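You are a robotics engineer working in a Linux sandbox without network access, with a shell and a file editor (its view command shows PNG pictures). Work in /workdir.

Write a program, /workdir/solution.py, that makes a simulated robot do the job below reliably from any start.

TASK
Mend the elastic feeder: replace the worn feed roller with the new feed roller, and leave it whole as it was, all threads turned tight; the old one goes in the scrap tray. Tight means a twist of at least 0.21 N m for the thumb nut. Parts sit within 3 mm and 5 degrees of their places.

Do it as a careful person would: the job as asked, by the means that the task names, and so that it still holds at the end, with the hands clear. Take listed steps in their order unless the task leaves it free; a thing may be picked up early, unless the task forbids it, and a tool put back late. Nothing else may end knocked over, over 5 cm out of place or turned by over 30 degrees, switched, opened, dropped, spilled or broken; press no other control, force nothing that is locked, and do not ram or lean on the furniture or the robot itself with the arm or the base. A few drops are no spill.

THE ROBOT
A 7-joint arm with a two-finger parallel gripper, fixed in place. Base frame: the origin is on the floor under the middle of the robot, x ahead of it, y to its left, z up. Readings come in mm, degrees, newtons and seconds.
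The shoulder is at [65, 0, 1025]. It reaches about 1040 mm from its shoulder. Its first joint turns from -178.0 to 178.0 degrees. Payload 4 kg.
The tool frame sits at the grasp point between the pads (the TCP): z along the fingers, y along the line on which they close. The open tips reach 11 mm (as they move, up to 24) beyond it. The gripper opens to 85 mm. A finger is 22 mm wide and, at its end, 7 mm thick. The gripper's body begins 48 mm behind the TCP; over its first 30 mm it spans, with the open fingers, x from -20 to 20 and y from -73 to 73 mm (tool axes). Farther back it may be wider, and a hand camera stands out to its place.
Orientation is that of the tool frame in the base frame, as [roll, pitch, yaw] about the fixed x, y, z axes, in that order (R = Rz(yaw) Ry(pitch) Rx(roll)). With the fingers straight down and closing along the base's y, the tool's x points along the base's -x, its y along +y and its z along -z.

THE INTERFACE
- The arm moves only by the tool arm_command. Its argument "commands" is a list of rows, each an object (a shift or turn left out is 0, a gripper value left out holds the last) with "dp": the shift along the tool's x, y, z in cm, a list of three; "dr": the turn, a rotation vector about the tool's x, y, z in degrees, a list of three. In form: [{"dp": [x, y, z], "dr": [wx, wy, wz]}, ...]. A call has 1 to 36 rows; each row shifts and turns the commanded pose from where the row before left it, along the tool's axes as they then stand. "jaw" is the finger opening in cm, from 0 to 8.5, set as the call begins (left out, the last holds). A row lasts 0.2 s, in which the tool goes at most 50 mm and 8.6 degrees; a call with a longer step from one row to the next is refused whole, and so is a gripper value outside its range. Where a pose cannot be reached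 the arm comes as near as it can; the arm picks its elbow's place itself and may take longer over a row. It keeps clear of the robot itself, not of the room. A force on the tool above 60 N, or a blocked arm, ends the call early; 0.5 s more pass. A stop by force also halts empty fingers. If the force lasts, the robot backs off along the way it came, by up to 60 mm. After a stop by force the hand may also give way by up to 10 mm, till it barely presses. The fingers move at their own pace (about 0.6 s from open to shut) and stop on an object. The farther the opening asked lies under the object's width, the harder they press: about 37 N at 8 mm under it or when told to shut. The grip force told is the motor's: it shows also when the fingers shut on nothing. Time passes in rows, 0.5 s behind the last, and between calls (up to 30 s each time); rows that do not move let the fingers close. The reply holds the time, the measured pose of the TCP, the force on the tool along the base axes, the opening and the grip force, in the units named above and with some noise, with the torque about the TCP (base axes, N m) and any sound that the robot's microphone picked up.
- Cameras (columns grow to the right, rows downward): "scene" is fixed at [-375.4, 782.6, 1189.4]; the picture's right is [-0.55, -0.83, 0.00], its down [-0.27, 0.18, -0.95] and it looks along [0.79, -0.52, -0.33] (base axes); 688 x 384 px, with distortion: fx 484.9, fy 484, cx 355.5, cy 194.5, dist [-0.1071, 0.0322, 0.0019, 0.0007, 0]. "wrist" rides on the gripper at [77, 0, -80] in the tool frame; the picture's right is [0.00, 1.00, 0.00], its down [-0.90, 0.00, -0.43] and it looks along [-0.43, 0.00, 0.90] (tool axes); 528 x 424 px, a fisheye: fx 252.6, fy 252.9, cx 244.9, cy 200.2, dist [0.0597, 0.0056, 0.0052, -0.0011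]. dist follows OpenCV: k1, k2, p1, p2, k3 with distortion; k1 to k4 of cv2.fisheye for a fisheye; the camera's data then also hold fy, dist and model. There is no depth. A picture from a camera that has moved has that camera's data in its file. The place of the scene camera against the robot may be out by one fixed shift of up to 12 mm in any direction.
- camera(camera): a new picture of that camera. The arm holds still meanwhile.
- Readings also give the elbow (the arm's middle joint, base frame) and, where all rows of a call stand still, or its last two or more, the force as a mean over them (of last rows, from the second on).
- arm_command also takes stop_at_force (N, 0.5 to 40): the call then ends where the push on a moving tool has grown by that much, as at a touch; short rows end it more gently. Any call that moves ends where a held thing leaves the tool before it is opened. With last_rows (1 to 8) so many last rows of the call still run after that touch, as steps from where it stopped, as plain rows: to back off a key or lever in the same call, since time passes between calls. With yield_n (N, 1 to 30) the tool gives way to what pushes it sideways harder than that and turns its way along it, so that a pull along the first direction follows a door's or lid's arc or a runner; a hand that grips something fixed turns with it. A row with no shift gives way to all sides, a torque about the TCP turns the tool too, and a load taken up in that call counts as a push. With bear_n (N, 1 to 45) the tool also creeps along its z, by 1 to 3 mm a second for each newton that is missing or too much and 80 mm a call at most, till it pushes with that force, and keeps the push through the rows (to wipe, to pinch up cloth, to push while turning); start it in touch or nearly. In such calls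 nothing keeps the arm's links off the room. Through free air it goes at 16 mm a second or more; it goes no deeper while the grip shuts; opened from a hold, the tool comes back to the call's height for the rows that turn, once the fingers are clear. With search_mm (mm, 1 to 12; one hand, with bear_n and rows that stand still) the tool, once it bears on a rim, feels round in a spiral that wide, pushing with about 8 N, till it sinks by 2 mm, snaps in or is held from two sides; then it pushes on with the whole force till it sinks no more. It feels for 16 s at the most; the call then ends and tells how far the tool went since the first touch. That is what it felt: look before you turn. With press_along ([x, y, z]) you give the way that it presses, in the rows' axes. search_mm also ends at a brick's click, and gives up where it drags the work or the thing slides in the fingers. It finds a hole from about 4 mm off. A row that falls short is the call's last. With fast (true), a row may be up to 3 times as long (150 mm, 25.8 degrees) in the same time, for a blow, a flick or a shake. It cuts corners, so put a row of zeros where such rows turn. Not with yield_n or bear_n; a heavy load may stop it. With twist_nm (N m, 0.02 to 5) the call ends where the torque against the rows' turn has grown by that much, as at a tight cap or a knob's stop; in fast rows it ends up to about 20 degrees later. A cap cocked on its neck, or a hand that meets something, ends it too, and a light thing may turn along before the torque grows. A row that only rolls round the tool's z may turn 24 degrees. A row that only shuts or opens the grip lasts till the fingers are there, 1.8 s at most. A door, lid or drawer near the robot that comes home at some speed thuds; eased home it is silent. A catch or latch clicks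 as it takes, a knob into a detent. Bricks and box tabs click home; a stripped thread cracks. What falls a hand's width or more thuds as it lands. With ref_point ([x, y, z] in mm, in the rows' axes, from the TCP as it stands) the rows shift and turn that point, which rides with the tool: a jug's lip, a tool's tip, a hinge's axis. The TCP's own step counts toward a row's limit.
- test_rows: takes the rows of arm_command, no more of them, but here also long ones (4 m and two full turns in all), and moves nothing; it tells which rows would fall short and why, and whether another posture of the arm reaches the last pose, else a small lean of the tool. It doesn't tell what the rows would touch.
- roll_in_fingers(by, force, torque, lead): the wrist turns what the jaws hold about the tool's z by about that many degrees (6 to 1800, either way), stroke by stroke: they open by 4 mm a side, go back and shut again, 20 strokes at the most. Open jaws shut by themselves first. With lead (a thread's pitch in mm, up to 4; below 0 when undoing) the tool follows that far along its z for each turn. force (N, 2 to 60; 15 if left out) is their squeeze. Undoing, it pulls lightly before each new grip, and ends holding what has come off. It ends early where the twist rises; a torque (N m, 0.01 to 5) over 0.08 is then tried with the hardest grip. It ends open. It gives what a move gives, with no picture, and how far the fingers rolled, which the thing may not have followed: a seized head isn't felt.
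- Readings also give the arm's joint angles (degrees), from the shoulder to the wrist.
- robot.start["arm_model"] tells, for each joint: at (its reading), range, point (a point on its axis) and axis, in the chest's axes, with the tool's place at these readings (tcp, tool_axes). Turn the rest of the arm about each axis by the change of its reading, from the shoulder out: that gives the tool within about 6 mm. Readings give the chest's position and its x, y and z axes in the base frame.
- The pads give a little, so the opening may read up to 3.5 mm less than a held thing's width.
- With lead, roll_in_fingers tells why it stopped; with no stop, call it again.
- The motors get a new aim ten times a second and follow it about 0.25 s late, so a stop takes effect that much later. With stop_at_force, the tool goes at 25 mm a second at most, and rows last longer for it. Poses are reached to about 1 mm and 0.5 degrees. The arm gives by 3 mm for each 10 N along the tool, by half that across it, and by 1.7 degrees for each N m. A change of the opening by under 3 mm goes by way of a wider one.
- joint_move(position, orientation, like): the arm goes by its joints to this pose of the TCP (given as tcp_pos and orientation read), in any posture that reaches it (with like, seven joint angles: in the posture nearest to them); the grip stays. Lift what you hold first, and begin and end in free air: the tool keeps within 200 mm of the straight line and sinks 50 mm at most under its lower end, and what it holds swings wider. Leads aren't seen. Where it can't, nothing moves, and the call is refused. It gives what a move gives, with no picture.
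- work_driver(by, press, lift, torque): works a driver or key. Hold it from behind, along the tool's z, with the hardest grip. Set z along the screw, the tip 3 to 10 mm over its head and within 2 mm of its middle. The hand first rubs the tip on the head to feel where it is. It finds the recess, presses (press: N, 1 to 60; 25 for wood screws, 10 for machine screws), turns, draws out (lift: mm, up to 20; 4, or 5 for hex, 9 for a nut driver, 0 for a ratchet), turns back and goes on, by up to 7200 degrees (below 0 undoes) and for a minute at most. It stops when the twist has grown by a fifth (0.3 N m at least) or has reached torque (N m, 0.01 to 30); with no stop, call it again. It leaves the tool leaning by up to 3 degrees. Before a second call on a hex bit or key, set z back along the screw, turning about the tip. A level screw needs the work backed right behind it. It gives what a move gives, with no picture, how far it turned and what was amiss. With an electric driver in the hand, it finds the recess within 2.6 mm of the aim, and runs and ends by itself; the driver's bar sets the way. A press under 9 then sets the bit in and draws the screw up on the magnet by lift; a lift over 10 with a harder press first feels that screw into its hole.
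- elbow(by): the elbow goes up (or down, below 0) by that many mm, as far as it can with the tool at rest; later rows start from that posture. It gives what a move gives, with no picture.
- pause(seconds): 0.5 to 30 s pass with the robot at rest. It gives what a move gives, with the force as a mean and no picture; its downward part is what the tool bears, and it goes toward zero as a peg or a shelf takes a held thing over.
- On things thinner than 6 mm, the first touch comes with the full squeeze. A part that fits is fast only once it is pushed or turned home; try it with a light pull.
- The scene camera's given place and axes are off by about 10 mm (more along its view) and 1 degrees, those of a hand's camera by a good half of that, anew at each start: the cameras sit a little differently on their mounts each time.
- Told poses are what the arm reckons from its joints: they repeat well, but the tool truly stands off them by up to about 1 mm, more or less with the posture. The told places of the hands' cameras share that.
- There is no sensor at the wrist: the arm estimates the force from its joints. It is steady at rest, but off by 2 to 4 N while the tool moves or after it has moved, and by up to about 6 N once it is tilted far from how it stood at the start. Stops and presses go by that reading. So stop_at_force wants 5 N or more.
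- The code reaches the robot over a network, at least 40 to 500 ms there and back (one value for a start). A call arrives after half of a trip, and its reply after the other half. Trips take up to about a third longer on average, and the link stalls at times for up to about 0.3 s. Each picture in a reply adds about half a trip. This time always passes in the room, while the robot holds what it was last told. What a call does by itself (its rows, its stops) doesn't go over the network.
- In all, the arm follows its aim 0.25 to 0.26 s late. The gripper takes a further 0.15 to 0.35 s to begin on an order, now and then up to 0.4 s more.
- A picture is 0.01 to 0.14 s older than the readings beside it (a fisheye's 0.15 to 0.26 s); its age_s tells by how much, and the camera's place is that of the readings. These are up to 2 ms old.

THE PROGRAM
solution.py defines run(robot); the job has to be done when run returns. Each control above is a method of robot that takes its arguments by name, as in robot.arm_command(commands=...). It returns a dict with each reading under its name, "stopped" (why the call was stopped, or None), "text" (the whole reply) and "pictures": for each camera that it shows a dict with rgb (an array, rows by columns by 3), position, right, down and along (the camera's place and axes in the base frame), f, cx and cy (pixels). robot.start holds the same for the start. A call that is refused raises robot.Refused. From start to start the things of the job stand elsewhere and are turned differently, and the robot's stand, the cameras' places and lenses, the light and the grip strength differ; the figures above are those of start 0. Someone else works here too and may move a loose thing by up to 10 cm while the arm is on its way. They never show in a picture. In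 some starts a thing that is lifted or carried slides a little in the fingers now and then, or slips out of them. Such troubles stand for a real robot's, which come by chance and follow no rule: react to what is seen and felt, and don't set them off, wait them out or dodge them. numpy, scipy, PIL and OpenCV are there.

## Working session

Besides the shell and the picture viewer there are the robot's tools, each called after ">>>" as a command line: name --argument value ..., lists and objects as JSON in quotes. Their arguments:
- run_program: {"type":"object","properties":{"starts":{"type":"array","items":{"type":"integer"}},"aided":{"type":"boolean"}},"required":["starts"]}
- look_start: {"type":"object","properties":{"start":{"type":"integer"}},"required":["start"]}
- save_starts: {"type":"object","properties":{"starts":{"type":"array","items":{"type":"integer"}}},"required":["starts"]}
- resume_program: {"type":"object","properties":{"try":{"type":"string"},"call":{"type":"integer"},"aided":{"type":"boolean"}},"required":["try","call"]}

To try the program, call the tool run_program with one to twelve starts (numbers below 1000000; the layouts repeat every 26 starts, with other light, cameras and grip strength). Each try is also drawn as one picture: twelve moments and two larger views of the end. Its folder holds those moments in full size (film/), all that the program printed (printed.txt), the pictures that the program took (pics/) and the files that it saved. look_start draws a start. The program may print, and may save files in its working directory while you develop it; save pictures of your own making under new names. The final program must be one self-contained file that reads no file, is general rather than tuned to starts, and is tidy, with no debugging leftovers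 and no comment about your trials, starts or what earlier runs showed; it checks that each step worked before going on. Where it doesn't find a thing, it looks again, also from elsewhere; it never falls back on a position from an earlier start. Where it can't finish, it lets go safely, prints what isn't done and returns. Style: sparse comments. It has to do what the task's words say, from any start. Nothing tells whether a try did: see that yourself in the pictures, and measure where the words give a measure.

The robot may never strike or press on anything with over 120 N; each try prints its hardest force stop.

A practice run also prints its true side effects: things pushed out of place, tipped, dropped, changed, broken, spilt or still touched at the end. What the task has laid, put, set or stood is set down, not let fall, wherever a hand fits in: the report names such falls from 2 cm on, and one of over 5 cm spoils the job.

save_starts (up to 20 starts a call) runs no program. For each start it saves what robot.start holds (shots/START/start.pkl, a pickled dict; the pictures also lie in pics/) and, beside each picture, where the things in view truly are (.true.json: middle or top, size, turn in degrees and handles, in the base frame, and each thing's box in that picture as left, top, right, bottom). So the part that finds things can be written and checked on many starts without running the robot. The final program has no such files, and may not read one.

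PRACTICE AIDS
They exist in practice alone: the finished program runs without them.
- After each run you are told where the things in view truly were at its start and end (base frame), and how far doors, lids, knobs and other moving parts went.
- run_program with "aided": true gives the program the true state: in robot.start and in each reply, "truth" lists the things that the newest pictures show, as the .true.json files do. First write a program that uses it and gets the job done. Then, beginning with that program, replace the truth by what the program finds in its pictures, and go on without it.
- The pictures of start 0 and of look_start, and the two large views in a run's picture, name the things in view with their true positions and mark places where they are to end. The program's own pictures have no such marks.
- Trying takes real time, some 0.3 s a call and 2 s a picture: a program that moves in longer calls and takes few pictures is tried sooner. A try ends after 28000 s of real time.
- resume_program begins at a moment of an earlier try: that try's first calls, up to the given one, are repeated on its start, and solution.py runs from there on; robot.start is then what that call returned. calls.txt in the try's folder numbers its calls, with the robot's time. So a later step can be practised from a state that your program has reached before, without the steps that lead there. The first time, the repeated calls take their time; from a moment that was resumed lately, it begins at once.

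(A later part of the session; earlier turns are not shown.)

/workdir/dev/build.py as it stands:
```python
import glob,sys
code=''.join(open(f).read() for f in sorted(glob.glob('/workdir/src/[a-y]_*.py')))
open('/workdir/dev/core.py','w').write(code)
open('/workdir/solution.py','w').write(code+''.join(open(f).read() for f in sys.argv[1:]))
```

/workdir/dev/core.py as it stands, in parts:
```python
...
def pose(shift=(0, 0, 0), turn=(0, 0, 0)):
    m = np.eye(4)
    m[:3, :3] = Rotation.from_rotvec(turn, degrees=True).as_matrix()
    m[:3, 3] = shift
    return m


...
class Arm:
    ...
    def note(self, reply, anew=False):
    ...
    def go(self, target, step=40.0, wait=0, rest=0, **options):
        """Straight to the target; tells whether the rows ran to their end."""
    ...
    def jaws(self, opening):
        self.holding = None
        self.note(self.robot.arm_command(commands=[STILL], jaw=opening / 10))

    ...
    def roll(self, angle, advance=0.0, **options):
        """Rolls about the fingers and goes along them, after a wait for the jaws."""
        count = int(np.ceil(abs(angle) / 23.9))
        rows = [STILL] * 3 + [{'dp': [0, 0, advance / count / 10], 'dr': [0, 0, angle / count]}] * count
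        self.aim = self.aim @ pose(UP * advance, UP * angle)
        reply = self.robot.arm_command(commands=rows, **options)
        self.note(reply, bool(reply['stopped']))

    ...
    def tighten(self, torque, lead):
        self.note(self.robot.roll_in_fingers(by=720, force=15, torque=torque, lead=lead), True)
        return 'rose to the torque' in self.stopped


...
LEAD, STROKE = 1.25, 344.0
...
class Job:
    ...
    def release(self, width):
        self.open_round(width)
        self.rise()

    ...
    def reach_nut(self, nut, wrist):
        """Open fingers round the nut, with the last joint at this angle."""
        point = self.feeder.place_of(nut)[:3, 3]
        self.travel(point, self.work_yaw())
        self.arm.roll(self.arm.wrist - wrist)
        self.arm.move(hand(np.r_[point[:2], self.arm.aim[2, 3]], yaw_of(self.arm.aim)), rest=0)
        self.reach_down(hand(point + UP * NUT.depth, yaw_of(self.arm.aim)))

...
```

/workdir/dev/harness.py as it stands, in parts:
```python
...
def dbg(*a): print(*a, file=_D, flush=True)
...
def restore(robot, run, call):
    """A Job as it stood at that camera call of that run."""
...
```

```bash
cd /workdir && cat src/e_arm.py src/f_setup.py
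```

```text
# ---------------------------------------------------------------- the arm

STILL = {'dp': [0, 0, 0], 'dr': [0, 0, 0]}


def leant(tool, angle):
    """The tool with its fingers turned outward, away from the robot."""
    place = tool[:3, 3]
    return pose(place, np.cross(heading(azimuth(place)), UP) * angle) @ pose(-place) @ tool


def within_reach(tool):
    """The tool, leaning as far as it takes to reach its place."""
    for angle in sorted(np.arange(-20, 40, 0.5), key=abs):
        if 255 < norm(apply(leant(tool, angle), -UP * HAND_LENGTH) - SHOULDER) < ARM_LENGTH - 6:
            return leant(tool, angle)
    raise Failed('a place is out of reach')


def hand(place, yaw, lean=0.0):
    """The tool with the fingers down."""
    return within_reach(leant(upright(place, yaw) @ DOWN, lean))


def lean_and_yaw(tool):
    axis = np.cross(tool[:3, 2], UP)
    lean = axis * np.degrees(np.arctan2(norm(axis), -tool[2, 2])) / (norm(axis) + 1e-12)
    return lean, yaw_of(pose(turn=-lean) @ tool)


def within_wrist(place, yaw, limit):
    """The yaw, or the nearest one that is no farther than the limit from straight outward."""
    return azimuth(place) + np.clip(wrap(yaw - azimuth(place)), -limit, limit)


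def tool_pose(reply):
    return pose(reply['tcp_pos'], Rotation.from_euler('xyz', reply['orientation'], degrees=True).as_rotvec(degrees=True))


def camera_pose(picture):
    axes = np.array([picture['right'], picture['down'], picture['along']]).T
    return pose(picture['position'], Rotation.from_matrix(axes).as_rotvec(degrees=True))


class Arm:
    """Keeps track of the commanded pose (aim), on which all rows build, and of the least width of what it holds."""

    def __init__(self, robot):
        self.robot, self.holding = robot, None
        self.note(robot.start, True)
        self.mount = inv(self.tool) @ camera_pose(robot.start['pictures']['wrist'])

    def note(self, reply, anew=False):
        self.reply, self.tool, self.width = reply, tool_pose(reply), reply['gripper_width']
        self.stopped, self.wrist = reply.get('stopped') or '', reply['joint angles'][6]
        anew = anew or any(words in reply.get('text', '') for words in ('now the measured one', 'out of reach'))
        lost = self.holding is not None and self.width < self.holding
        if anew or lost:
            self.aim = self.tool
        if lost:
            self.holding = None
            raise Mishap('it slipped from the fingers')
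        if 'left the tool' in self.stopped:
            raise Mishap('it slid in the fingers')
        return anew

    def look(self):
        picture = self.robot.camera(camera='wrist')['pictures']['wrist']
        return View(picture, self.tool @ self.mount, self.tool, self.width)

    def way(self, target, step):
        """Poses from the aim to the target, turning the way round that the last joint allows."""
        (lean, yaw), (end_lean, end_yaw) = lean_and_yaw(self.aim), lean_and_yaw(target)
        start, end = self.aim[:3, 3], target[:3, 3]
        sweep = azimuth(end) - azimuth(start)
        swing = wrap(end_yaw - yaw - sweep + self.wrist) - self.wrist + sweep
        count = int(np.ceil(max(norm(end - start) / step, (abs(swing) + norm(end_lean - lean)) / 8.4, 1)))
        return [pose(start + t * (end - start), lean + t * (end_lean - lean)) @ pose(turn=UP * (yaw + t * swing)) @ DOWN
                for t in np.linspace(0, 1, count + 1)]

    def go(self, target, step=40.0, wait=0, rest=0, **options):
        """Straight to the target; tells whether the rows ran to their end."""
        way = self.way(target, step)
        moves = [inv(a) @ b for a, b in zip(way, way[1:])]
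        rows = [{'dp': (m[:3, 3] / 10).tolist(), 'dr': turn_of(m).tolist()} for m in moves]
        rows, line = [STILL] * wait + rows + [STILL] * rest, target[:3, 3] - way[0][:3, 3]
        for first in range(0, len(rows), 36):
            if self.note(self.robot.arm_command(commands=rows[first:first + 36], **options)):
                return False
            if self.stopped:
                share = np.clip((self.tool - way[0])[:3, 3] @ line / max(line @ line, 1e-6), 0, 1)
                self.aim = way[round(share * len(moves))].copy()
                self.aim[:3, 3] = way[0][:3, 3] + share * line
                return False
        self.aim = target
        return True

    def move(self, target, rest=2, **options):
        """Through free air, making sure that the tool arrives."""
        for _ in range(3):
            self.go(target, rest=rest, **options)
            error = inv(target) @ self.tool
            if norm(error[:3, 3]) < 1.4 and norm(turn_of(error)) < 0.7:
                return
            if norm(self.reply['wrist_force']) > 25 or 'force' in self.stopped:
                raise Blocked('the arm met something')
            self.aim = self.tool
        if norm(error[:3, 3]) > 5:
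            raise Mishap('the arm did not get to its place')

    def swing(self, to):
        """By the joints, round the shoulder at its height, to a pose from which the camera looks over the bench."""
        start = azimuth(self.tool[:3, 3])
        for angle in np.linspace(start, to, int(abs(to - start) / 75) + 2)[1:]:
            target = hand(SHOULDER + heading(angle) * 400, angle, 14)
            turn = Rotation.from_matrix(target[:3, :3]).as_euler('xyz', degrees=True)
            try:
                self.note(self.robot.joint_move(position=target[:3, 3].tolist(), orientation=turn.tolist(),
                                                like=[float(angle), 15, 0, 85, 0, 65, 0]))
                self.aim = target
            except self.robot.Refused:
                self.go(target, stop_at_force=15)
        self.move(target)

    def lift_elbow(self):
        self.note(self.robot.elbow(by=250))

    def jaws(self, opening):
        self.holding = None
        self.note(self.robot.arm_command(commands=[STILL], jaw=opening / 10))

    def grip(self, width, least=None):
        self.jaws(0 if least else width - 9)
        if not (least or width - 4) < self.width < width + 4:
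            raise Missed('the fingers did not close on it')
        self.holding = least or self.width - 4

    def roll(self, angle, advance=0.0, **options):
        """Rolls about the fingers and goes along them, after a wait for the jaws."""
        count = int(np.ceil(abs(angle) / 23.9))
        rows = [STILL] * 3 + [{'dp': [0, 0, advance / count / 10], 'dr': [0, 0, angle / count]}] * count
        self.aim = self.aim @ pose(UP * advance, UP * angle)
        reply = self.robot.arm_command(commands=rows, **options)
        self.note(reply, bool(reply['stopped']))

    def feel_down(self):
        """Feels round for the way in, then pushes down as far as it goes."""
        down = (-self.aim[2, :3]).tolist()
        self.note(self.robot.arm_command(commands=[STILL] * 2, bear_n=6, search_mm=4, press_along=down), True)

    def tighten(self, torque, lead):
        self.note(self.robot.roll_in_fingers(by=720, force=15, torque=torque, lead=lead), True)
        return 'rose to the torque' in self.stopped


# ---------------------------------------------------------------- getting to know the bench

USUAL_BENCH = 700.0     # only where the search for the bench's height begins
BESIDE_WHEEL = 32.0     # along the top plate, where the fingers have room


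def mat_azimuth(picture):
    view = View(picture, camera_pose(picture))
    grid = ground_grid(SHOULDER, 1400, 10) + UP * USUAL_BENCH
    labels, count = ndimage.label(ndimage.binary_opening(colour_mask(view.sample(view.project(grid)), 'mat')))
    return azimuth(grid[labels == np.bincount(labels[labels > 0]).argmax()].mean(0)) if count else 0.0


def survey(arm, angles):
    """Wide views from these directions, from the height of the shoulder."""
    if arm.aim[2, 3] < SHOULDER[2] - 10:
        arm.move(hand(np.r_[arm.aim[:2, 3], SHOULDER[2]], yaw_of(arm.aim)), rest=0)
    for angle in angles:
        arm.swing(float(np.clip(wrap(angle), -170, 170)))
        yield arm.look()


def sight_feeder(feeder, view, level):
    """Looks for the hand wheel, then for the whole feeder round it."""
    wheel = feeder.wheel.seat[2, 3]
    found = sightings(view, WHEEL, pose(np.r_[view.camera[:2, 3], level + wheel]), 480)
    places = [place[:3, 3] - UP * wheel for place, quality in sorted(found, key=lambda s: -s[1])[:2] if quality > 0.3]
    return best_of(feeder.search(view, place, 30, np.arange(0, 360, 4), rise=10) for place in places)


def find_feeder(arm, feeder, middle):
    """Sets the feeder's rough pose and gives the wide views taken."""
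    side = np.sign(azimuth(arm.tool[:3, 3]) - middle) or 1
    views = []
    for turns in ((30, 0, -30), (-60, 60), (100, 140), (-100, -140)):
        new = list(survey(arm, middle + side * np.array(turns)))
        views += new
        for change in (0, -40, 40, -80, 80):
            for view in reversed(new):
                feeder.pose, quality = sight_feeder(feeder, view, USUAL_BENCH + change)
                if quality > 0.48:
                    return views
    raise Failed('the feeder is not to be seen')


def along_feeder(feeder):
    """The turn from the feeder's yaw to that of a hand which closes across the plates."""
    return 180 * (abs(wrap(yaw_of(feeder.pose) - azimuth(feeder.pose[:3, 3]))) > 90)


def fit_mount(arm, feeder, views, seen):
    """Fits the camera's place on the hand and the feeder's pose to the views; gives the worst view's quality."""
    mount, start = arm.mount, feeder.pose
    corners = np.array([(u, v, z) for u in (-90, 90) for v, z in ((-56, 16), (56, 16), (0, 96))], float)
    targets = [view.project(apply(at, corners)) for view, at in zip(views, seen)]
    spread = np.array([8, 8, 8, 1, 1, 1, 20, 20, 0.01, 4])

    def model(x):
        return [(view.tool @ mount @ pose(x[:3], x[3:6]), start @ upright(x[6:9], x[9])) for view in views]

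    def misfit(x):
        pixels = [view.project(apply(at, corners), camera) for view, (camera, at) in zip(views, model(x))]
        return np.r_[np.clip(np.ravel(pixels) - np.ravel(targets), -60, 60), x / spread]

    x = least_squares(misfit, np.zeros(10), loss='soft_l1', x_scale=spread).x
    for reaches in ((5, 4, 3), (2, 2, 1.5)):
        shots = []
        for view, (camera, at) in zip(views, model(x)):
            view.camera = camera
            shots.append((view, feeder.edges(view, at)))
        x, found = fit_edges(shots, model, spread, reaches, x)
    arm.mount, feeder.pose = mount @ pose(x[:3], x[3:6]), start @ upright(x[6:9], x[9])
    for view in views:
        view.camera = view.tool @ arm.mount
    shares = np.split(found, np.cumsum([len(edges) for _, edges in shots]))
    return min(agreement(edges, share) for (_, edges), share in zip(shots, shares))


def close_views(arm, feeder):
    """Views of the feeder from several sides, and where it seems to be in each."""
    views, seen = [], []
    arm.move(hand(np.r_[feeder.pose[:2, 3], SHOULDER[2]], yaw_of(feeder.pose) + along_feeder(feeder)), rest=0)
    for back, aside, height, turn in ((40, 0, 230, 0), (0, 0, 165, -75), (20, 70, 190, 0), (20, -70, 190, 0), (0, 0, 165, 75)):
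        facing = upright(feeder.pose[:3, 3], yaw_of(feeder.pose) + along_feeder(feeder) + turn)
        arm.move(hand(apply(facing, np.array([-back, aside, height])), yaw_of(facing)), rest=3)
        view = arm.look()
        at, quality = feeder.search(view, feeder.pose[:3, 3], 30, yaw_of(feeder.pose) + np.arange(-6, 7, 2), rise=10)
        if quality < 0.45:
            at, quality = sight_feeder(feeder, view, feeder.pose[2, 3])
            views, seen = ([], []) if quality > 0.45 else (views, seen)
        if quality > 0.45:
            feeder.pose = at
            views.append(view)
            seen.append(at)
    return views, seen


def calibrate(arm, feeder):
    """Measures the camera's mount, the feeder's pose and, by a touch on the top plate, the bench's height."""
    for _ in range(3):
        views, seen = close_views(arm, feeder)
        if len(views) < 4 or fit_mount(arm, feeder, views, seen) < 0.42:
            continue
        plate = feeder.top.seat[2, 3] + TOP_PLATE.height + finger_reach(0)
        touch = hand(apply(feeder.pose, np.array([BESIDE_WHEEL, 0, plate])), yaw_of(feeder.pose) + along_feeder(feeder))
        arm.move(raised(touch, 55))
        if feeder.fit(arm.look(), feeder.pose)[1] < 0.42:
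            arm.move(raised(touch, 80))
            continue
        reached = arm.go(raised(touch, -30), step=2.5, stop_at_force=6)
        error = arm.tool[2, 3] - touch[2, 3] + 0.4
        arm.move(raised(touch, 55 + max(error, 0)))
        if not reached and abs(error) < 25:
            arm.mount, feeder.pose = pose(-UP * error) @ arm.mount, raised(feeder.pose, error)
            for view in views:
                view.camera = view.tool @ arm.mount
            fit_mount(arm, feeder, views, [feeder.pose] * len(views))
            return views
    raise Failed('the feeder cannot be measured')
```

```bash
cd /workdir && tail -32 runs/035_start80/dbg.txt | cut -c1-260; tail -5 runs/035_start80/calls.txt | cut -c1-200
```

```text
331 882 fasten/screw/roll n=18 jaw=3.8 [497.7, -439.7, 810.4] [179.9, 0.2, 90.6] F [1.1, 1.4, 0.7] w 38.0 j7 106   
332 900 fasten/screw/tighten by=720 force=15 torque=0.35 lead=1.25 [497.9, -439.2, 809.2] [179.9, 0.2, -11.7] F [0.2, 0.8, 1.1] w 43.9 j7 15 the twist at the wrist rose to the torque asked for {'fingers rolled': 147.0, 'strokes': 3} 
333 901 screw/release/open_round n=5 jaw=4.4 [497.9, -439.2, 809.3] [179.9, 0.2, -11.7] F [0.2, -0.7, 0.2] w 43.9 j7 15   
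334 902 screw/release/rise n=1 [497.9, -439.6, 847.4] [179.9, 0.1, -11.7] F [0.9, -1.7, 2.6] w 43.9 j7 16   
335 904 vantages/travel/move n=5 jaw=4.4 [498.0, -439.8, 847.0] [-180.0, 0.1, -28.4] F [0.0, 0.7, 0.2] w 43.9 j7 2   
336 pic vantages/look/look
     # track True q0.59 [ 429.9 -402.3  704.5] 151.5 true [429.0, -402.0, 754.0] err [ 0.9 -0.3  1. ] yaw 151.0/151.5 tilt 0 
     # recognise thumb nut q0.68 [ 498.4 -439.4  785.6] true [497.0, -440.0, 792.0] err [1.4 0.6 1.1] yaw 123.0/151.5 tilt 0 
===== fit the hand wheel real 900
337 906 vantages/travel/move n=10 jaw=5.8 [540.4, -346.2, 847.1] [179.7, 0.0, 30.9] F [1.8, -0.9, 1.9] w 58.0 j7 43   
338 pic vantages/look/look
     # recognise hand wheel q0.84 [ 540.6 -346.3  704.5] true [539.0, -347.0, 713.0] err [1.6 0.7 0.5] yaw -150.0/31.2 tilt 0 
339 908 pick/travel/move n=3 jaw=5.8 [540.4, -346.2, 847.1] [179.7, 0.0, 30.9] F [2.5, -0.8, 2.0] w 58.0 j7 43   
340 913 pick/reach_down n=24 sf=10 [540.3, -346.5, 729.1] [179.8, 0.1, 30.9] F [1.5, 0.1, 1.4] w 58.0 j7 40   
341 914 pick/grip/jaws n=1 jaw=3.5 [540.4, -346.6, 729.3] [179.8, 0.0, 30.9] F [1.6, 1.3, 2.6] w 43.9 j7 40   
342 917 pick/rise n=8 [540.1, -346.2, 846.8] [-179.9, 0.0, 30.9] F [0.4, 1.0, 0.5] w 43.9 j7 43   
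343 919 vantages/travel/move n=10 [448.1, -412.4, 847.4] [179.9, 0.1, -28.4] F [3.1, -1.2, 0.8] w 43.9 j7 -0   
344 pic vantages/look/look
     # see_grasp hand wheel q0.27 off [-0.2 -0.1  0.2] rot [ 0. -0.  0.] true [447.0, -413.0, 831.0] err [1.  0.8 1. ] yaw 151.0/-28.4 tilt 1 
     # track True q0.67 [ 430.1 -401.8  704.5] 151.6 true [429.0, -402.0, 754.0] err [1.1 0.2 1. ] yaw 151.0/151.6 tilt 0 
345 921 insert/move n=3 [447.9, -411.6, 841.0] [179.9, 0.2, -28.3] F [-0.5, -0.2, 1.9] w 43.9 j7 -0   
346 924 insert/lower n=14 sf=5 [447.8, -411.8, 810.2] [179.9, 0.2, -28.3] F [-0.1, 0.2, 3.0] w 43.9 j7 -1 stopped in row 14: the force on the tool changed by as much as was asked; the commanded pose now lies on the row's line,  
     # lower left 0.3 (4s)
347 926 insert/release/open_round n=5 jaw=5.8 [447.8, -411.9, 810.2] [179.9, 0.2, -28.3] F [1.3, -0.3, 2.1] w 58.0 j7 -1   
348 927 insert/release/rise n=1 [448.2, -411.7, 846.9] [179.9, 0.1, -28.3] F [0.0, -0.3, -0.9] w 58.0 j7 0   
349 928 vantages/travel/move n=3 jaw=5.8 [447.9, -411.7, 846.8] [179.9, 0.2, -28.3] F [-0.8, -0.6, 1.2] w 58.0 j7 0   
350 pic vantages/look/look
     # track True q0.67 [ 429.8 -401.8  704.5] 151.6 true [429.0, -402.0, 754.0] err [0.8 0.2 1. ] yaw 151.0/151.6 tilt 0 
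     # recognise hand wheel q0.66 [ 447.8 -411.6  785.4] true [447.0, -412.0, 794.0] err [0.8 0.4 0.4] yaw 151.0/151.6 tilt 0 
===== put the feeder back in its place real 916
351 930 withdraw n=3 jaw=8.5 [447.8, -411.8, 965.8] [179.9, 0.1, -28.3] F [0.1, -0.4, 1.8] w 84.8 j7 4   
!!!!! The feeder is mended.
347 926.3 s arm_command
348 927.1 s arm_command
349 928.3 s arm_command
350 928.4 s camera
351 929.8 s arm_command
```

```bash
cd /workdir && cat > dev/x_tight.py <<'E'
def run(robot):
    job = restore(robot, '035_start80', 336); f, arm = job.feeder, job.arm
    def state(tag):
        r = SPY.robot.pause(seconds=0.6); c = SPY.robot.camera(camera='wrist')
        dbg('# ST', tag, 'Tz %.3f' % r['ft_torque'][2], 'yaw %.1f' % r['orientation'][2], 'grip', r['grip_force'], [(t['centre'], t['yaw']) for t in c['truth'] if t['name'] == 'thumb nut'])
    for nut, sign in zip(f.nuts, (1, -1)):
        nut.rise = 0.0
        arm.jaws(44); job.reach_nut(nut, 0); state('open'); arm.jaws(0); state('gripped')
        for k in range(8):
            arm.go(arm.aim @ pose(turn=(0, 0, 0.5 * sign)), rest=3); state('turn %d' % (sign * (k + 1)))
        job.release(30)
E
python dev/build.py dev/harness.py dev/x_tight.py
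```

```text
(no output)
```

>>> resume_program --try "035_start80" --call 336 --aided true

```text
start 80: the program ran to its end; ended at 978 s after 72 calls; force stops 0; side effects: none; picture: runs/050_start80/film.png
truly, at the start (base frame, mm): elastic feeder base middle [429.0, -402.0, 754.0], turned 151.0 degrees; feed roller middle [97.0, -411.0, 719.0], turned 179.0 degrees; pinch roller middle [412.0, -392.0, 735.0], turned 151.0 degrees; bearing plate middle [429.0, -402.0, 758.0], turned 151.0 degrees; gear middle [447.0, -412.0, 768.0], turned 151.0 degrees; gear middle [412.0, -392.0, 768.0], turned 158.0 degrees; top plate middle [429.0, -402.0, 781.0], turned 151.0 degrees; hand wheel middle [447.0, -412.0, 794.0], turned 151.0 degrees; thumb nut middle [497.0, -440.0, 792.0], turned 151.0 degrees; thumb nut middle [361.0, -364.0, 792.0], turned 151.0 degrees; worn feed roller middle [447.0, -412.0, 735.0], turned 151.0 degrees; scrap top [215.0, -455.0, 708.0], turned 100.0 degrees
truly, at the end (base frame, mm): elastic feeder base middle [429.0, -402.0, 754.0], turned 151.0 degrees; feed roller middle [447.0, -412.0, 735.0], turned 176.0 degrees; pinch roller middle [411.0, -392.0, 735.0], turned 151.0 degrees; bearing plate middle [429.0, -402.0, 758.0], turned 151.0 degrees; top plate middle [429.0, -403.0, 781.0], turned 151.0 degrees; hand wheel middle [539.0, -347.0, 713.0], turned -150.0 degrees; thumb nut middle [497.0, -440.0, 792.0], turned 122.0 degrees; thumb nut middle [361.0, -365.0, 792.0], turned 112.0 degrees; worn feed roller middle [216.0, -454.0, 723.0], turned 109.0 degrees; scrap top [215.0, -455.0, 708.0], turned 100.0 degrees; scrap tray middle [215.0, -455.0, 720.0], turned 100.0 degrees; iron plug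 middle [690.0, -420.0, 725.0], turned 0.0 degrees; poly mailer middle [430.0, -748.0, 734.0], its own corners [[223.0, -872.0, 733.0], [623.0, -891.0, 735.0], [637.0, -624.0, 733.0], [237.0, -605.0, 733.0]], 100% lying open; banded mailer bundle middle [430.0, -750.0, 718.0], turned -4.0 degrees
```

```bash
cd /workdir && grep "# ST" runs/050_start80/dbg.txt | cut -c1-200
```

```text
# ST open Tz 0.160 yaw -30.1 grip 0.0 [([497.0, -440.0, 792.0], 123.0), ([360.0, -365.0, 792.0], 112.0)]
# ST gripped Tz 0.110 yaw -30.2 grip 44.9 [([497.0, -440.0, 792.0], 123.0), ([360.0, -365.0, 792.0], 112.0)]
# ST turn 1 Tz 0.130 yaw -30.5 grip 44.5 [([497.0, -440.0, 792.0], 123.0), ([360.0, -365.0, 792.0], 112.0)]
# ST turn 2 Tz 0.280 yaw -30.9 grip 44.5 [([497.0, -440.0, 792.0], 123.0), ([360.0, -365.0, 792.0], 112.0)]
# ST turn 3 Tz 0.100 yaw -31.3 grip 44.6 [([497.0, -440.0, 792.0], 123.0), ([360.0, -365.0, 792.0], 112.0)]
# ST turn 4 Tz 0.120 yaw -31.8 grip 44.8 [([497.0, -440.0, 792.0], 123.0), ([360.0, -365.0, 792.0], 112.0)]
# ST turn 5 Tz 0.110 yaw -32.4 grip 44.6 [([497.0, -440.0, 792.0], 122.0), ([360.0, -365.0, 792.0], 112.0)]
# ST turn 6 Tz 0.280 yaw -32.8 grip 44.3 [([497.0, -440.0, 792.0], 122.0), ([360.0, -365.0, 792.0], 112.0)]
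# ST turn 7 Tz 0.240 yaw -33.2 grip 45.2 [([497.0, -440.0, 792.0], 122.0), ([360.0, -365.0, 792.0], 112.0)]
# ST turn 8 Tz 0.180 yaw -33.7 grip 44.7 [([497.0, -440.0, 792.0], 122.0), ([360.0, -365.0, 792.0], 112.0)]
# ST open Tz 0.010 yaw -27.6 grip 0.0 [([497.0, -440.0, 792.0], 122.0), ([360.0, -365.0, 792.0], 112.0)]
# ST gripped Tz 0.050 yaw -27.4 grip 44.0 [([497.0, -440.0, 792.0], 122.0), ([361.0, -365.0, 792.0], 112.0)]
# ST turn -1 Tz 0.110 yaw -26.7 grip 44.0 [([497.0, -440.0, 792.0], 122.0), ([361.0, -365.0, 792.0], 112.0)]
# ST turn -2 Tz 0.070 yaw -26.6 grip 43.9 [([497.0, -440.0, 792.0], 122.0), ([361.0, -365.0, 792.0], 112.0)]
# ST turn -3 Tz 0.000 yaw -26.0 grip 43.5 [([497.0, -440.0, 792.0], 122.0), ([361.0, -365.0, 792.0], 112.0)]
# ST turn -4 Tz 0.120 yaw -25.4 grip 43.4 [([497.0, -440.0, 792.0], 122.0), ([361.0, -365.0, 792.0], 112.0)]
# ST turn -5 Tz 0.030 yaw -24.9 grip 43.1 [([497.0, -440.0, 792.0], 122.0), ([361.0, -365.0, 792.0], 112.0)]
# ST turn -6 Tz -0.060 yaw -24.4 grip 43.0 [([497.0, -440.0, 792.0], 122.0), ([361.0, -365.0, 792.0], 112.0)]
# ST turn -7 Tz -0.080 yaw -24.0 grip 42.7 [([497.0, -440.0, 792.0], 122.0), ([361.0, -365.0, 792.0], 112.0)]
# ST turn -8 Tz -0.090 yaw -23.5 grip 42.8 [([497.0, -440.0, 792.0], 122.0), ([361.0, -365.0, 792.0], 112.0)]
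```

```bash
cd /workdir && cat > dev/x_tight.py <<'E'
def run(robot):
    job = restore(robot, '035_start80', 336); f, arm = job.feeder, job.arm
    def state(tag):
        rs = [SPY.robot.pause(seconds=0.5) for _ in range(8)]; r = rs[-1]; c = SPY.robot.camera(camera='wrist')
        dbg('# ST', tag, 'Tz %.3f' % np.mean([r['ft_torque'][2] for r in rs]), 'yaw %.1f' % r['orientation'][2], 'grip', r['grip_force'], [t['yaw'] for t in c['truth'] if t['name'] in ('thumb nut', 'elastic feeder base')], r.get('sound', ''))
    for nut, sign in zip(f.nuts, (1, -1)):
        nut.rise = 0.0
        arm.jaws(44); job.reach_nut(nut, 0); state('open'); arm.jaws(0); state('gripped')
        for k in range(10):
            arm.go(arm.aim @ pose(turn=(0, 0, 2.5 * sign)), rest=3); state('turn %d' % (sign * (k + 1)))
        job.release(30); state('open')
E
python dev/build.py dev/harness.py dev/x_tight.py
```

```text
(no output)
```

>>> resume_program --try "035_start80" --call 336 --aided true

```text
start 80: the program ran to its end; ended at 1190 s after 270 calls; force stops 0; side effects: none; picture: runs/051_start80/film.png
truly, at the start (base frame, mm): elastic feeder base middle [429.0, -402.0, 754.0], turned 151.0 degrees; feed roller middle [97.0, -411.0, 719.0], turned 179.0 degrees; pinch roller middle [412.0, -392.0, 735.0], turned 151.0 degrees; bearing plate middle [429.0, -402.0, 758.0], turned 151.0 degrees; gear middle [447.0, -412.0, 768.0], turned 151.0 degrees; gear middle [412.0, -392.0, 768.0], turned 158.0 degrees; top plate middle [429.0, -402.0, 781.0], turned 151.0 degrees; hand wheel middle [447.0, -412.0, 794.0], turned 151.0 degrees; thumb nut middle [497.0, -440.0, 792.0], turned 151.0 degrees; thumb nut middle [361.0, -364.0, 792.0], turned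 151.0 degrees; worn feed roller middle [447.0, -412.0, 735.0], turned 151.0 degrees; scrap top [215.0, -455.0, 708.0], turned 100.0 degrees
truly, at the end (base frame, mm): elastic feeder base middle [429.0, -402.0, 754.0], turned 151.0 degrees; feed roller middle [447.0, -412.0, 735.0], turned 176.0 degrees; pinch roller middle [411.0, -392.0, 735.0], turned 151.0 degrees; bearing plate middle [429.0, -402.0, 758.0], turned 151.0 degrees; top plate middle [429.0, -402.0, 781.0], turned 152.0 degrees; hand wheel middle [539.0, -347.0, 713.0], turned -150.0 degrees; thumb nut middle [497.0, -440.0, 792.0], turned 118.0 degrees; thumb nut middle [361.0, -365.0, 792.0], turned 131.0 degrees; worn feed roller middle [216.0, -454.0, 723.0], turned 109.0 degrees; scrap top [215.0, -455.0, 708.0], turned 100.0 degrees; scrap tray middle [215.0, -455.0, 720.0], turned 100.0 degrees; iron plug middle [690.0, -420.0, 725.0], turned 0.0 degrees; poly mailer middle [430.0, -748.0, 734.0], its own corners [[223.0, -872.0, 733.0], [623.0, -891.0, 735.0], [637.0, -624.0, 733.0], [237.0, -605.0, 733.0]], 100% lying open; banded mailer bundle middle [430.0, -750.0, 718.0], turned -4.0 degrees
```

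```bash
cd /workdir && grep "# ST" runs/051_start80/dbg.txt | cut -c1-200
```

```text
# ST open Tz 0.092 yaw -29.9 grip 0.0 [151.0, 123.0, 112.0] 
# ST gripped Tz 0.036 yaw -30.0 grip 44.3 [151.0, 123.0, 112.0] 
# ST turn 1 Tz 0.122 yaw -32.7 grip 44.8 [151.0, 123.0, 112.0] 
# ST turn 2 Tz -0.019 yaw -35.0 grip 44.4 [151.0, 123.0, 112.0] 
# ST turn 3 Tz -0.029 yaw -37.8 grip 45.1 [151.0, 124.0, 112.0] 
# ST turn 4 Tz -0.108 yaw -40.1 grip 45.3 [151.0, 124.0, 112.0] 
# ST turn 5 Tz 0.062 yaw -42.3 grip 45.7 [151.0, 123.0, 112.0] 
# ST turn 6 Tz 0.232 yaw -44.6 grip 45.0 [151.0, 123.0, 112.0] 
# ST turn 7 Tz 0.340 yaw -47.3 grip 45.1 [151.0, 121.0, 112.0] 
# ST turn 8 Tz 0.304 yaw -49.5 grip 45.3 [151.0, 119.0, 112.0] 
# ST turn 9 Tz 0.339 yaw -52.3 grip 44.7 [151.0, 118.0, 112.0] 
# ST turn 10 Tz 0.251 yaw -54.7 grip 45.1 [151.0, 118.0, 112.0] 
# ST open Tz 0.087 yaw -55.1 grip 0.0 [151.0, 118.0, 112.0] 
# ST open Tz 0.217 yaw -27.8 grip 0.1 [151.0, 118.0, 112.0] 
# ST gripped Tz 0.350 yaw -27.5 grip 44.3 [151.0, 118.0, 112.0] 
# ST turn -1 Tz 0.240 yaw -24.9 grip 44.7 [151.0, 118.0, 112.0] 
# ST turn -2 Tz 0.085 yaw -22.6 grip 44.7 [151.0, 118.0, 112.0] 
# ST turn -3 Tz 0.013 yaw -20.1 grip 45.1 [151.0, 118.0, 114.0] 
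# ST turn -4 Tz 0.037 yaw -17.7 grip 44.7 [151.0, 118.0, 116.0] 
# ST turn -5 Tz 0.079 yaw -15.2 grip 44.4 [151.0, 118.0, 119.0] 
# ST turn -6 Tz 0.055 yaw -12.8 grip 45.4 [151.0, 118.0, 121.0] 
# ST turn -7 Tz 0.068 yaw -10.3 grip 45.0 [151.0, 118.0, 124.0] 
# ST turn -8 Tz 0.033 yaw -7.8 grip 44.9 [151.0, 118.0, 126.0] 
# ST turn -9 Tz -0.055 yaw -5.1 grip 44.6 [151.0, 118.0, 129.0] 
# ST turn -10 Tz 0.023 yaw -2.9 grip 44.4 [151.0, 118.0, 131.0] 
# ST open Tz 0.051 yaw -2.9 grip 0.0 [151.0, 118.0, 131.0] 
```

```bash
cd /workdir && ls runs | tr '\n' ' '; echo; for r in runs/014* runs/035*; do echo $r $(grep -E "tighten" $r/dbg.txt | grep -oE "rolled': [0-9.]+, 'strokes': [0-9]+" | tr '\n' ' ') $(grep -E "recognise thumb nut" $r/dbg.txt | grep -oE "792.0\] err .* yaw [-0-9./]+" | grep -oE "yaw.*" | tr '\n' ' '); done; ls runs/035_start80; head -c 1500 runs/035_start80/printed.txt
```

```text
002_start1 004_start5 005_start15 006_start15 007_start15 008_start15 009_start15 009_start3 010_start0 010_start12 010_start16 010_start17 010_start19 010_start22 010_start23 010_start25 010_start4 010_start5 010_start7 010_start8 011_start17 011_start22 011_start23 011_start7 011_start8 012_start0 012_start1 012_start2 012_start3 013_start0 013_start1 013_start25 014_start1 014_start25 014_start30 014_start31 014_start34 014_start38 014_start43 014_start45 015_start52 015_start54 015_start55 015_start58 015_start59 015_start61 015_start62 015_start63 015_start65 016_start66 016_start67 016_start68 016_start70 016_start72 016_start73 016_start74 016_start75 016_start76 017_start2 017_start31 018_start2 018_start31 019_start3 019_start4 019_start6 019_start8 020_start3 021_start4 022_start6 023_start6 024_start6 025_start6 026_start6 027_start6 028_start6 029_start6 030_start6 031_start6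 032_start6 033_start34 034_start34 035_start78 035_start80 035_start85 035_start87 035_start88 035_start89 036_start88 037_start88 038_start80 039_start80 040_start80 041_start80 042_start89 043_start89 044_start80 045_start89 046_start80 047_start80 048_start80 049_start89 050_start80 051_start80 
runs/014_start1 rolled': 122.0, 'strokes': 3 rolled': 139.0, 'strokes': 3 yaw 167.0/167.1 yaw 167.0/167.2 yaw -134.0/167.0 yaw -112.0/167.1
runs/014_start25 rolled': 122.0, 'strokes': 3 rolled': 122.0, 'strokes': 3 yaw -119.0/-118.7 yaw -119.0/-118.9 yaw -103.0/-118.6 yaw -59.0/-118.5
runs/014_start30 rolled': 153.0, 'strokes': 3 rolled': 122.0, 'strokes': 3 yaw -26.0/-25.9 yaw -26.0/-25.9 yaw -69.0/-26.0 yaw -68.0/-25.9
runs/014_start31 rolled': 122.0, 'strokes': 3 rolled': 147.0, 'strokes': 3 yaw -100.0/-99.9 yaw -100.0/-99.9 yaw -157.0/-99.7 yaw -143.0/-99.8
runs/014_start34 rolled': 178.0, 'strokes': 3 rolled': 172.0, 'strokes': 3 yaw -157.0/-156.6 yaw -157.0/-156.7 yaw -170.0/-156.7 yaw -127.0/-156.6
runs/014_start38 rolled': 720.0, 'strokes': 5 rolled': 720.0, 'strokes': 5 rolled': 720.0, 'strokes': 5 rolled': 720.0, 'strokes': 5 rolled': 720.0, 'strokes': 5 rolled': 720.0, 'strokes': 6 rolled': 710.0, 'strokes': 5 rolled': 720.0, 'strokes': 5 rolled': 720.0, 'strokes': 5 rolled': 720.0, 'strokes': 6 rolled': 720.0, 'strokes': 6 rolled': 720.0, 'strokes': 6 rolled': 720.0, 'strokes': 5 rolled': 720.0, 'strokes': 6 rolled': 720.0, 'strokes': 6 rolled': 350.0, 'strokes': 3 rolled': 720.0, 'strokes': 5 rolled': 720.0, 'strokes': 6 rolled': 720.0, 'strokes': 6 rolled': 720.0, 'strokes': 6 rolled': 720.0, 'strokes': 5 rolled': 720.0, 'strokes': 6 rolled': 720.0, 'strokes': 6 rolled': 720.0, 'strokes': 6 yaw -84.0/-83.6 yaw -84.0/-83.6 yaw 5.0/-83.6 yaw 8.0/-83.7 yaw 8.0/-83.6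 yaw 8.0/-83.6 yaw 8.0/-83.6 yaw 7.0/-83.7 yaw 9.0/-83.7 yaw -1.0/-83.6 yaw -4.0/-83.7 yaw 3.0/-83.4 yaw -2.0/-83.4
runs/014_start43 rolled': 133.0, 'strokes': 3 rolled': 122.0, 'strokes': 3 yaw -101.0/-101.6 yaw -102.0/-101.7 yaw -33.0/-101.7 yaw -51.0/-101.5
runs/014_start45 rolled': 122.0, 'strokes': 3 rolled': 122.0, 'strokes': 3 yaw -73.0/-72.7 yaw -73.0/-72.7 yaw -44.0/-72.8 yaw -24.0/-72.7
runs/035_start78 rolled': 147.0, 'strokes': 3 rolled': 122.0, 'strokes': 3 yaw -91.0/-90.7 yaw -90.0/-90.6 yaw -57.0/-90.5 yaw -27.0/-90.4
runs/035_start80 rolled': 147.0, 'strokes': 3 rolled': 147.0, 'strokes': 3 yaw 151.0/151.0 yaw 151.0/150.9 yaw 112.0/151.4 yaw 123.0/151.5
runs/035_start85 rolled': 123.0, 'strokes': 3 rolled': 122.0, 'strokes': 3 yaw 178.0/177.7 yaw 178.0/177.6 yaw -132.0/177.9 yaw -101.0/178.0
runs/035_start87 rolled': 122.0, 'strokes': 3 rolled': 121.0, 'strokes': 3 yaw 180.0/179.5 yaw 180.0/179.5 yaw -156.0/179.3 yaw -136.0/179.2
runs/035_start88 rolled': 147.0, 'strokes': 3 rolled': 122.0, 'strokes': 3 yaw -109.0/-108.5 yaw -109.0/-108.4 yaw 82.0/-108.0 yaw -61.0/-108.0
runs/035_start89 rolled': 121.0, 'strokes': 3 rolled': 122.0, 'strokes': 3 yaw -151.0/-150.8 yaw -151.0/-150.8 yaw -151.0/-151.0 yaw -91.0/-150.9
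bench.pkl
calls.pkl
calls.txt
dbg.txt
film
film.png
pics
printed.txt
solution.py
The feeder is mended.
```

```bash
cd /workdir && cat > dev/x_tight.py <<'E'
def run(robot):
    job = restore(robot, '035_start80', 336); f, arm = job.feeder, job.arm
    def state(tag):
        c = SPY.robot.camera(camera='wrist')
        dbg('# ST', tag, [t['yaw'] for t in c['truth'] if t['name'] in ('thumb nut', 'elastic feeder base')], arm.stopped[:50], arm.reply.get('fingers rolled'), arm.reply.get('sound', ''))
    nut = f.nuts[0]; nut.rise = 0.0
    arm.jaws(44); job.reach_nut(nut, 0); state('open')
    for t in (0.15, 0.21, 0.28, 0.35, 0.35, 0.45, 0.55):
        arm.tighten(t, LEAD); state('A torque %.2f' % t)
    job.release(30)
    nut = f.nuts[1]; nut.rise = 0.0
    job.reach_nut(nut, 0); state('open')
    for t in (0.1, 0.15, 0.21, 0.28, 0.35, 0.35, 0.45):
        arm.roll(arm.wrist - 0.1, jaw=4.4); arm.jaws(0); arm.roll(-90); arm.jaws(44); state('B undone')
        arm.tighten(t, LEAD); state('B torque %.2f' % t)
    job.release(30)
E
python dev/build.py dev/harness.py dev/x_tight.py
```

```text
(no output)
```

>>> resume_program --try "035_start80" --call 336 --aided true

```text
start 80: the program ran to its end; ended at 1180 s after 78 calls; force stops 0; side effects: none; picture: runs/052_start80/film.png
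truly, at the start (base frame, mm): elastic feeder base middle [429.0, -402.0, 754.0], turned 151.0 degrees; feed roller middle [97.0, -411.0, 719.0], turned 179.0 degrees; pinch roller middle [412.0, -392.0, 735.0], turned 151.0 degrees; bearing plate middle [429.0, -402.0, 758.0], turned 151.0 degrees; gear middle [447.0, -412.0, 768.0], turned 151.0 degrees; gear middle [412.0, -392.0, 768.0], turned 158.0 degrees; top plate middle [429.0, -402.0, 781.0], turned 151.0 degrees; hand wheel middle [447.0, -412.0, 794.0], turned 151.0 degrees; thumb nut middle [497.0, -440.0, 792.0], turned 151.0 degrees; thumb nut middle [361.0, -364.0, 792.0], turned 151.0 degrees; worn feed roller middle [447.0, -412.0, 735.0], turned 151.0 degrees; scrap top [215.0, -455.0, 708.0], turned 100.0 degrees
truly, at the end (base frame, mm): elastic feeder base middle [429.0, -402.0, 754.0], turned 151.0 degrees; feed roller middle [447.0, -412.0, 735.0], turned 176.0 degrees; pinch roller middle [411.0, -392.0, 735.0], turned 151.0 degrees; bearing plate middle [429.0, -402.0, 758.0], turned 151.0 degrees; top plate middle [429.0, -402.0, 781.0], turned 152.0 degrees; hand wheel middle [539.0, -347.0, 713.0], turned -150.0 degrees; thumb nut middle [497.0, -440.0, 792.0], turned 118.0 degrees; thumb nut middle [360.0, -365.0, 792.0], turned 107.0 degrees; worn feed roller middle [216.0, -454.0, 723.0], turned 109.0 degrees; scrap top [215.0, -455.0, 708.0], turned 100.0 degrees; scrap tray middle [215.0, -455.0, 720.0], turned 100.0 degrees; iron plug middle [690.0, -420.0, 725.0], turned 0.0 degrees; poly mailer middle [430.0, -748.0, 734.0], its own corners [[223.0, -872.0, 733.0], [623.0, -891.0, 735.0], [637.0, -624.0, 733.0], [237.0, -605.0, 733.0]], 100% lying open; banded mailer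 bundle middle [430.0, -750.0, 718.0], turned -4.0 degrees
```

```bash
cd /workdir && grep "# ST" runs/052_start80/dbg.txt | cut -c1-200
```

```text
# ST open [151.0, 123.0, 112.0]  None 
# ST A torque 0.15 [151.0, 129.0, 112.0] the twist at the wrist rose to the torque asked fo 1.0 
# ST A torque 0.21 [151.0, 127.0, 112.0] the twist at the wrist rose to the torque asked fo 2.0 
# ST A torque 0.28 [151.0, 125.0, 112.0] the twist at the wrist rose to the torque asked fo 1.0 
# ST A torque 0.35 [151.0, 122.0, 112.0] the twist at the wrist rose to the torque asked fo 2.0 
# ST A torque 0.35 [151.0, 120.0, 112.0] the twist at the wrist rose to the torque asked fo 1.0 
# ST A torque 0.45 [151.0, 119.0, 112.0] the twist at the wrist rose to the torque asked fo 1.0 
# ST A torque 0.55 [151.0, 117.0, 112.0] the twist at the wrist rose to the torque asked fo 238.0 
# ST open [151.0, 117.0, 112.0]  None 
# ST B undone [151.0, 117.0, -174.0]  None 
# ST B torque 0.10 [151.0, 117.0, 129.0] the twist at the wrist rose to the torque asked fo 42.0 
# ST B undone [151.0, 117.0, -141.0]  None 
# ST B torque 0.15 [151.0, 117.0, 124.0] the twist at the wrist rose to the torque asked fo 72.0 
# ST B undone [151.0, 117.0, -146.0]  None 
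# ST B torque 0.21 [151.0, 117.0, 125.0] the twist at the wrist rose to the torque asked fo 73.0 
# ST B undone [151.0, 117.0, -146.0]  None 
# ST B torque 0.28 [151.0, 117.0, 116.0] the twist at the wrist rose to the torque asked fo 97.0 
# ST B undone [151.0, 117.0, -165.0]  None 
# ST B torque 0.35 [151.0, 118.0, 110.0] the twist at the wrist rose to the torque asked fo 72.0 
# ST B undone [151.0, 118.0, -168.0]  None 
# ST B torque 0.35 [151.0, 118.0, 108.0] the twist at the wrist rose to the torque asked fo 72.0 
# ST B undone [151.0, 118.0, -170.0]  None 
# ST B torque 0.45 [151.0, 118.0, 107.0] the twist at the wrist rose to the torque asked fo 71.0 
```

```bash
cd /workdir && cat > dev/x_tight.py <<'E'
def run(robot):
    job = restore(robot, '035_start80', 30); f, arm = job.feeder, job.arm
    def state(tag):
        c = SPY.robot.camera(camera='wrist')
        dbg('# ST', tag, [t['yaw'] for t in c['truth'] if t['name'] in ('thumb nut', 'elastic feeder base')], arm.stopped[:50], arm.reply.get('fingers rolled'), arm.reply.get('sound', ''))
    for nut in f.nuts:
        arm.jaws(44); job.reach_nut(nut, 0); state('open')
        for t, extra in ((0.1, 0), (0.35, 0), (0.35, 1), (0.42, 0), (0.35, 2)):
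            arm.roll(arm.wrist - 0.1, jaw=4.4); arm.jaws(0); arm.roll(-90); arm.jaws(44)
            arm.tighten(t, LEAD); state('torque %.2f' % t)
            if extra == 1: arm.jaws(0); arm.roll(30); arm.jaws(44); state('  + hard turn')
            if extra == 2: arm.note(SPY.roll_in_fingers(by=40, force=60, torque=0.5, lead=LEAD), True); state('  + 0.5')
        job.release(30)
E
python dev/build.py dev/harness.py dev/x_tight.py
```

```text
(no output)
```

>>> resume_program --try "035_start80" --call 30 --aided true

```text
start 80: the program ran to its end; ended at 379 s after 88 calls; force stops 0; side effects: none; picture: runs/053_start80/film.png
truly, at the start (base frame, mm): elastic feeder base middle [429.0, -402.0, 754.0], turned 151.0 degrees; feed roller middle [97.0, -411.0, 719.0], turned 179.0 degrees; pinch roller middle [412.0, -392.0, 735.0], turned 151.0 degrees; bearing plate middle [429.0, -402.0, 758.0], turned 151.0 degrees; gear middle [447.0, -412.0, 768.0], turned 151.0 degrees; gear middle [412.0, -392.0, 768.0], turned 158.0 degrees; top plate middle [429.0, -402.0, 781.0], turned 151.0 degrees; hand wheel middle [447.0, -412.0, 794.0], turned 151.0 degrees; thumb nut middle [497.0, -440.0, 792.0], turned 151.0 degrees; thumb nut middle [361.0, -364.0, 792.0], turned 151.0 degrees; worn feed roller middle [447.0, -412.0, 735.0], turned 151.0 degrees; scrap top [215.0, -455.0, 708.0], turned 100.0 degrees
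truly, at the end (base frame, mm): elastic feeder base middle [429.0, -402.0, 754.0], turned 151.0 degrees; feed roller middle [97.0, -411.0, 719.0], turned 179.0 degrees; pinch roller middle [411.0, -392.0, 735.0], turned 151.0 degrees; bearing plate middle [429.0, -402.0, 758.0], turned 151.0 degrees; top plate middle [429.0, -402.0, 781.0], turned 151.0 degrees; hand wheel middle [447.0, -412.0, 794.0], turned 144.0 degrees; thumb nut middle [497.0, -440.0, 792.0], turned 119.0 degrees; thumb nut middle [361.0, -364.0, 792.0], turned 120.0 degrees; worn feed roller middle [447.0, -412.0, 735.0], turned 151.0 degrees; scrap top [215.0, -455.0, 708.0], turned 100.0 degrees; scrap tray middle [215.0, -455.0, 720.0], turned 100.0 degrees; iron plug middle [690.0, -420.0, 725.0], turned 0.0 degrees; poly mailer middle [430.0, -748.0, 734.0], its own corners [[223.0, -872.0, 733.0], [623.0, -891.0, 735.0], [637.0, -624.0, 733.0], [237.0, -605.0, 733.0]], 100% lying open; banded mailer bundle middle [430.0, -750.0, 718.0], turned -4.0 degrees
```

```bash
cd /workdir && grep "# ST" runs/053_start80/dbg.txt | cut -c1-200
```

```text
# ST open [151.0, 151.0, 151.0]  None 
# ST torque 0.10 [151.0, 145.0, 151.0] the twist at the wrist rose to the torque asked fo 72.0 
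# ST torque 0.35 [151.0, 126.0, 151.0] the twist at the wrist rose to the torque asked fo 119.0 
# ST torque 0.35 [151.0, 123.0, 151.0] the twist at the wrist rose to the torque asked fo 72.0 
# ST   + hard turn [151.0, 123.0, 151.0]  None 
# ST torque 0.42 [151.0, 124.0, 151.0] the twist at the wrist rose to the torque asked fo 72.0 
# ST torque 0.35 [151.0, 119.0, 151.0] the twist at the wrist rose to the torque asked fo 280.0 
# ST   + 0.5 [151.0, 119.0, 151.0] the twist at the wrist rose to the torque asked fo 1.0 
# ST open [151.0, 119.0, 151.0]  None 
# ST torque 0.10 [151.0, 119.0, 146.0] the twist at the wrist rose to the torque asked fo 73.0 
# ST torque 0.35 [151.0, 119.0, 127.0] the twist at the wrist rose to the torque asked fo 97.0 
# ST torque 0.35 [151.0, 119.0, 126.0] the twist at the wrist rose to the torque asked fo 72.0 
# ST   + hard turn [151.0, 119.0, 124.0]  None 
# ST torque 0.42 [151.0, 119.0, 124.0] the twist at the wrist rose to the torque asked fo 72.0 
# ST torque 0.35 [151.0, 119.0, 120.0] the twist at the wrist rose to the torque asked fo 310.0 
# ST   + 0.5 [151.0, 119.0, 120.0]  40.0 
```

```bash
cd /workdir && python dev/build.py dev/harness.py; cp -r src dev/src_054
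```

```text
(no output)
```

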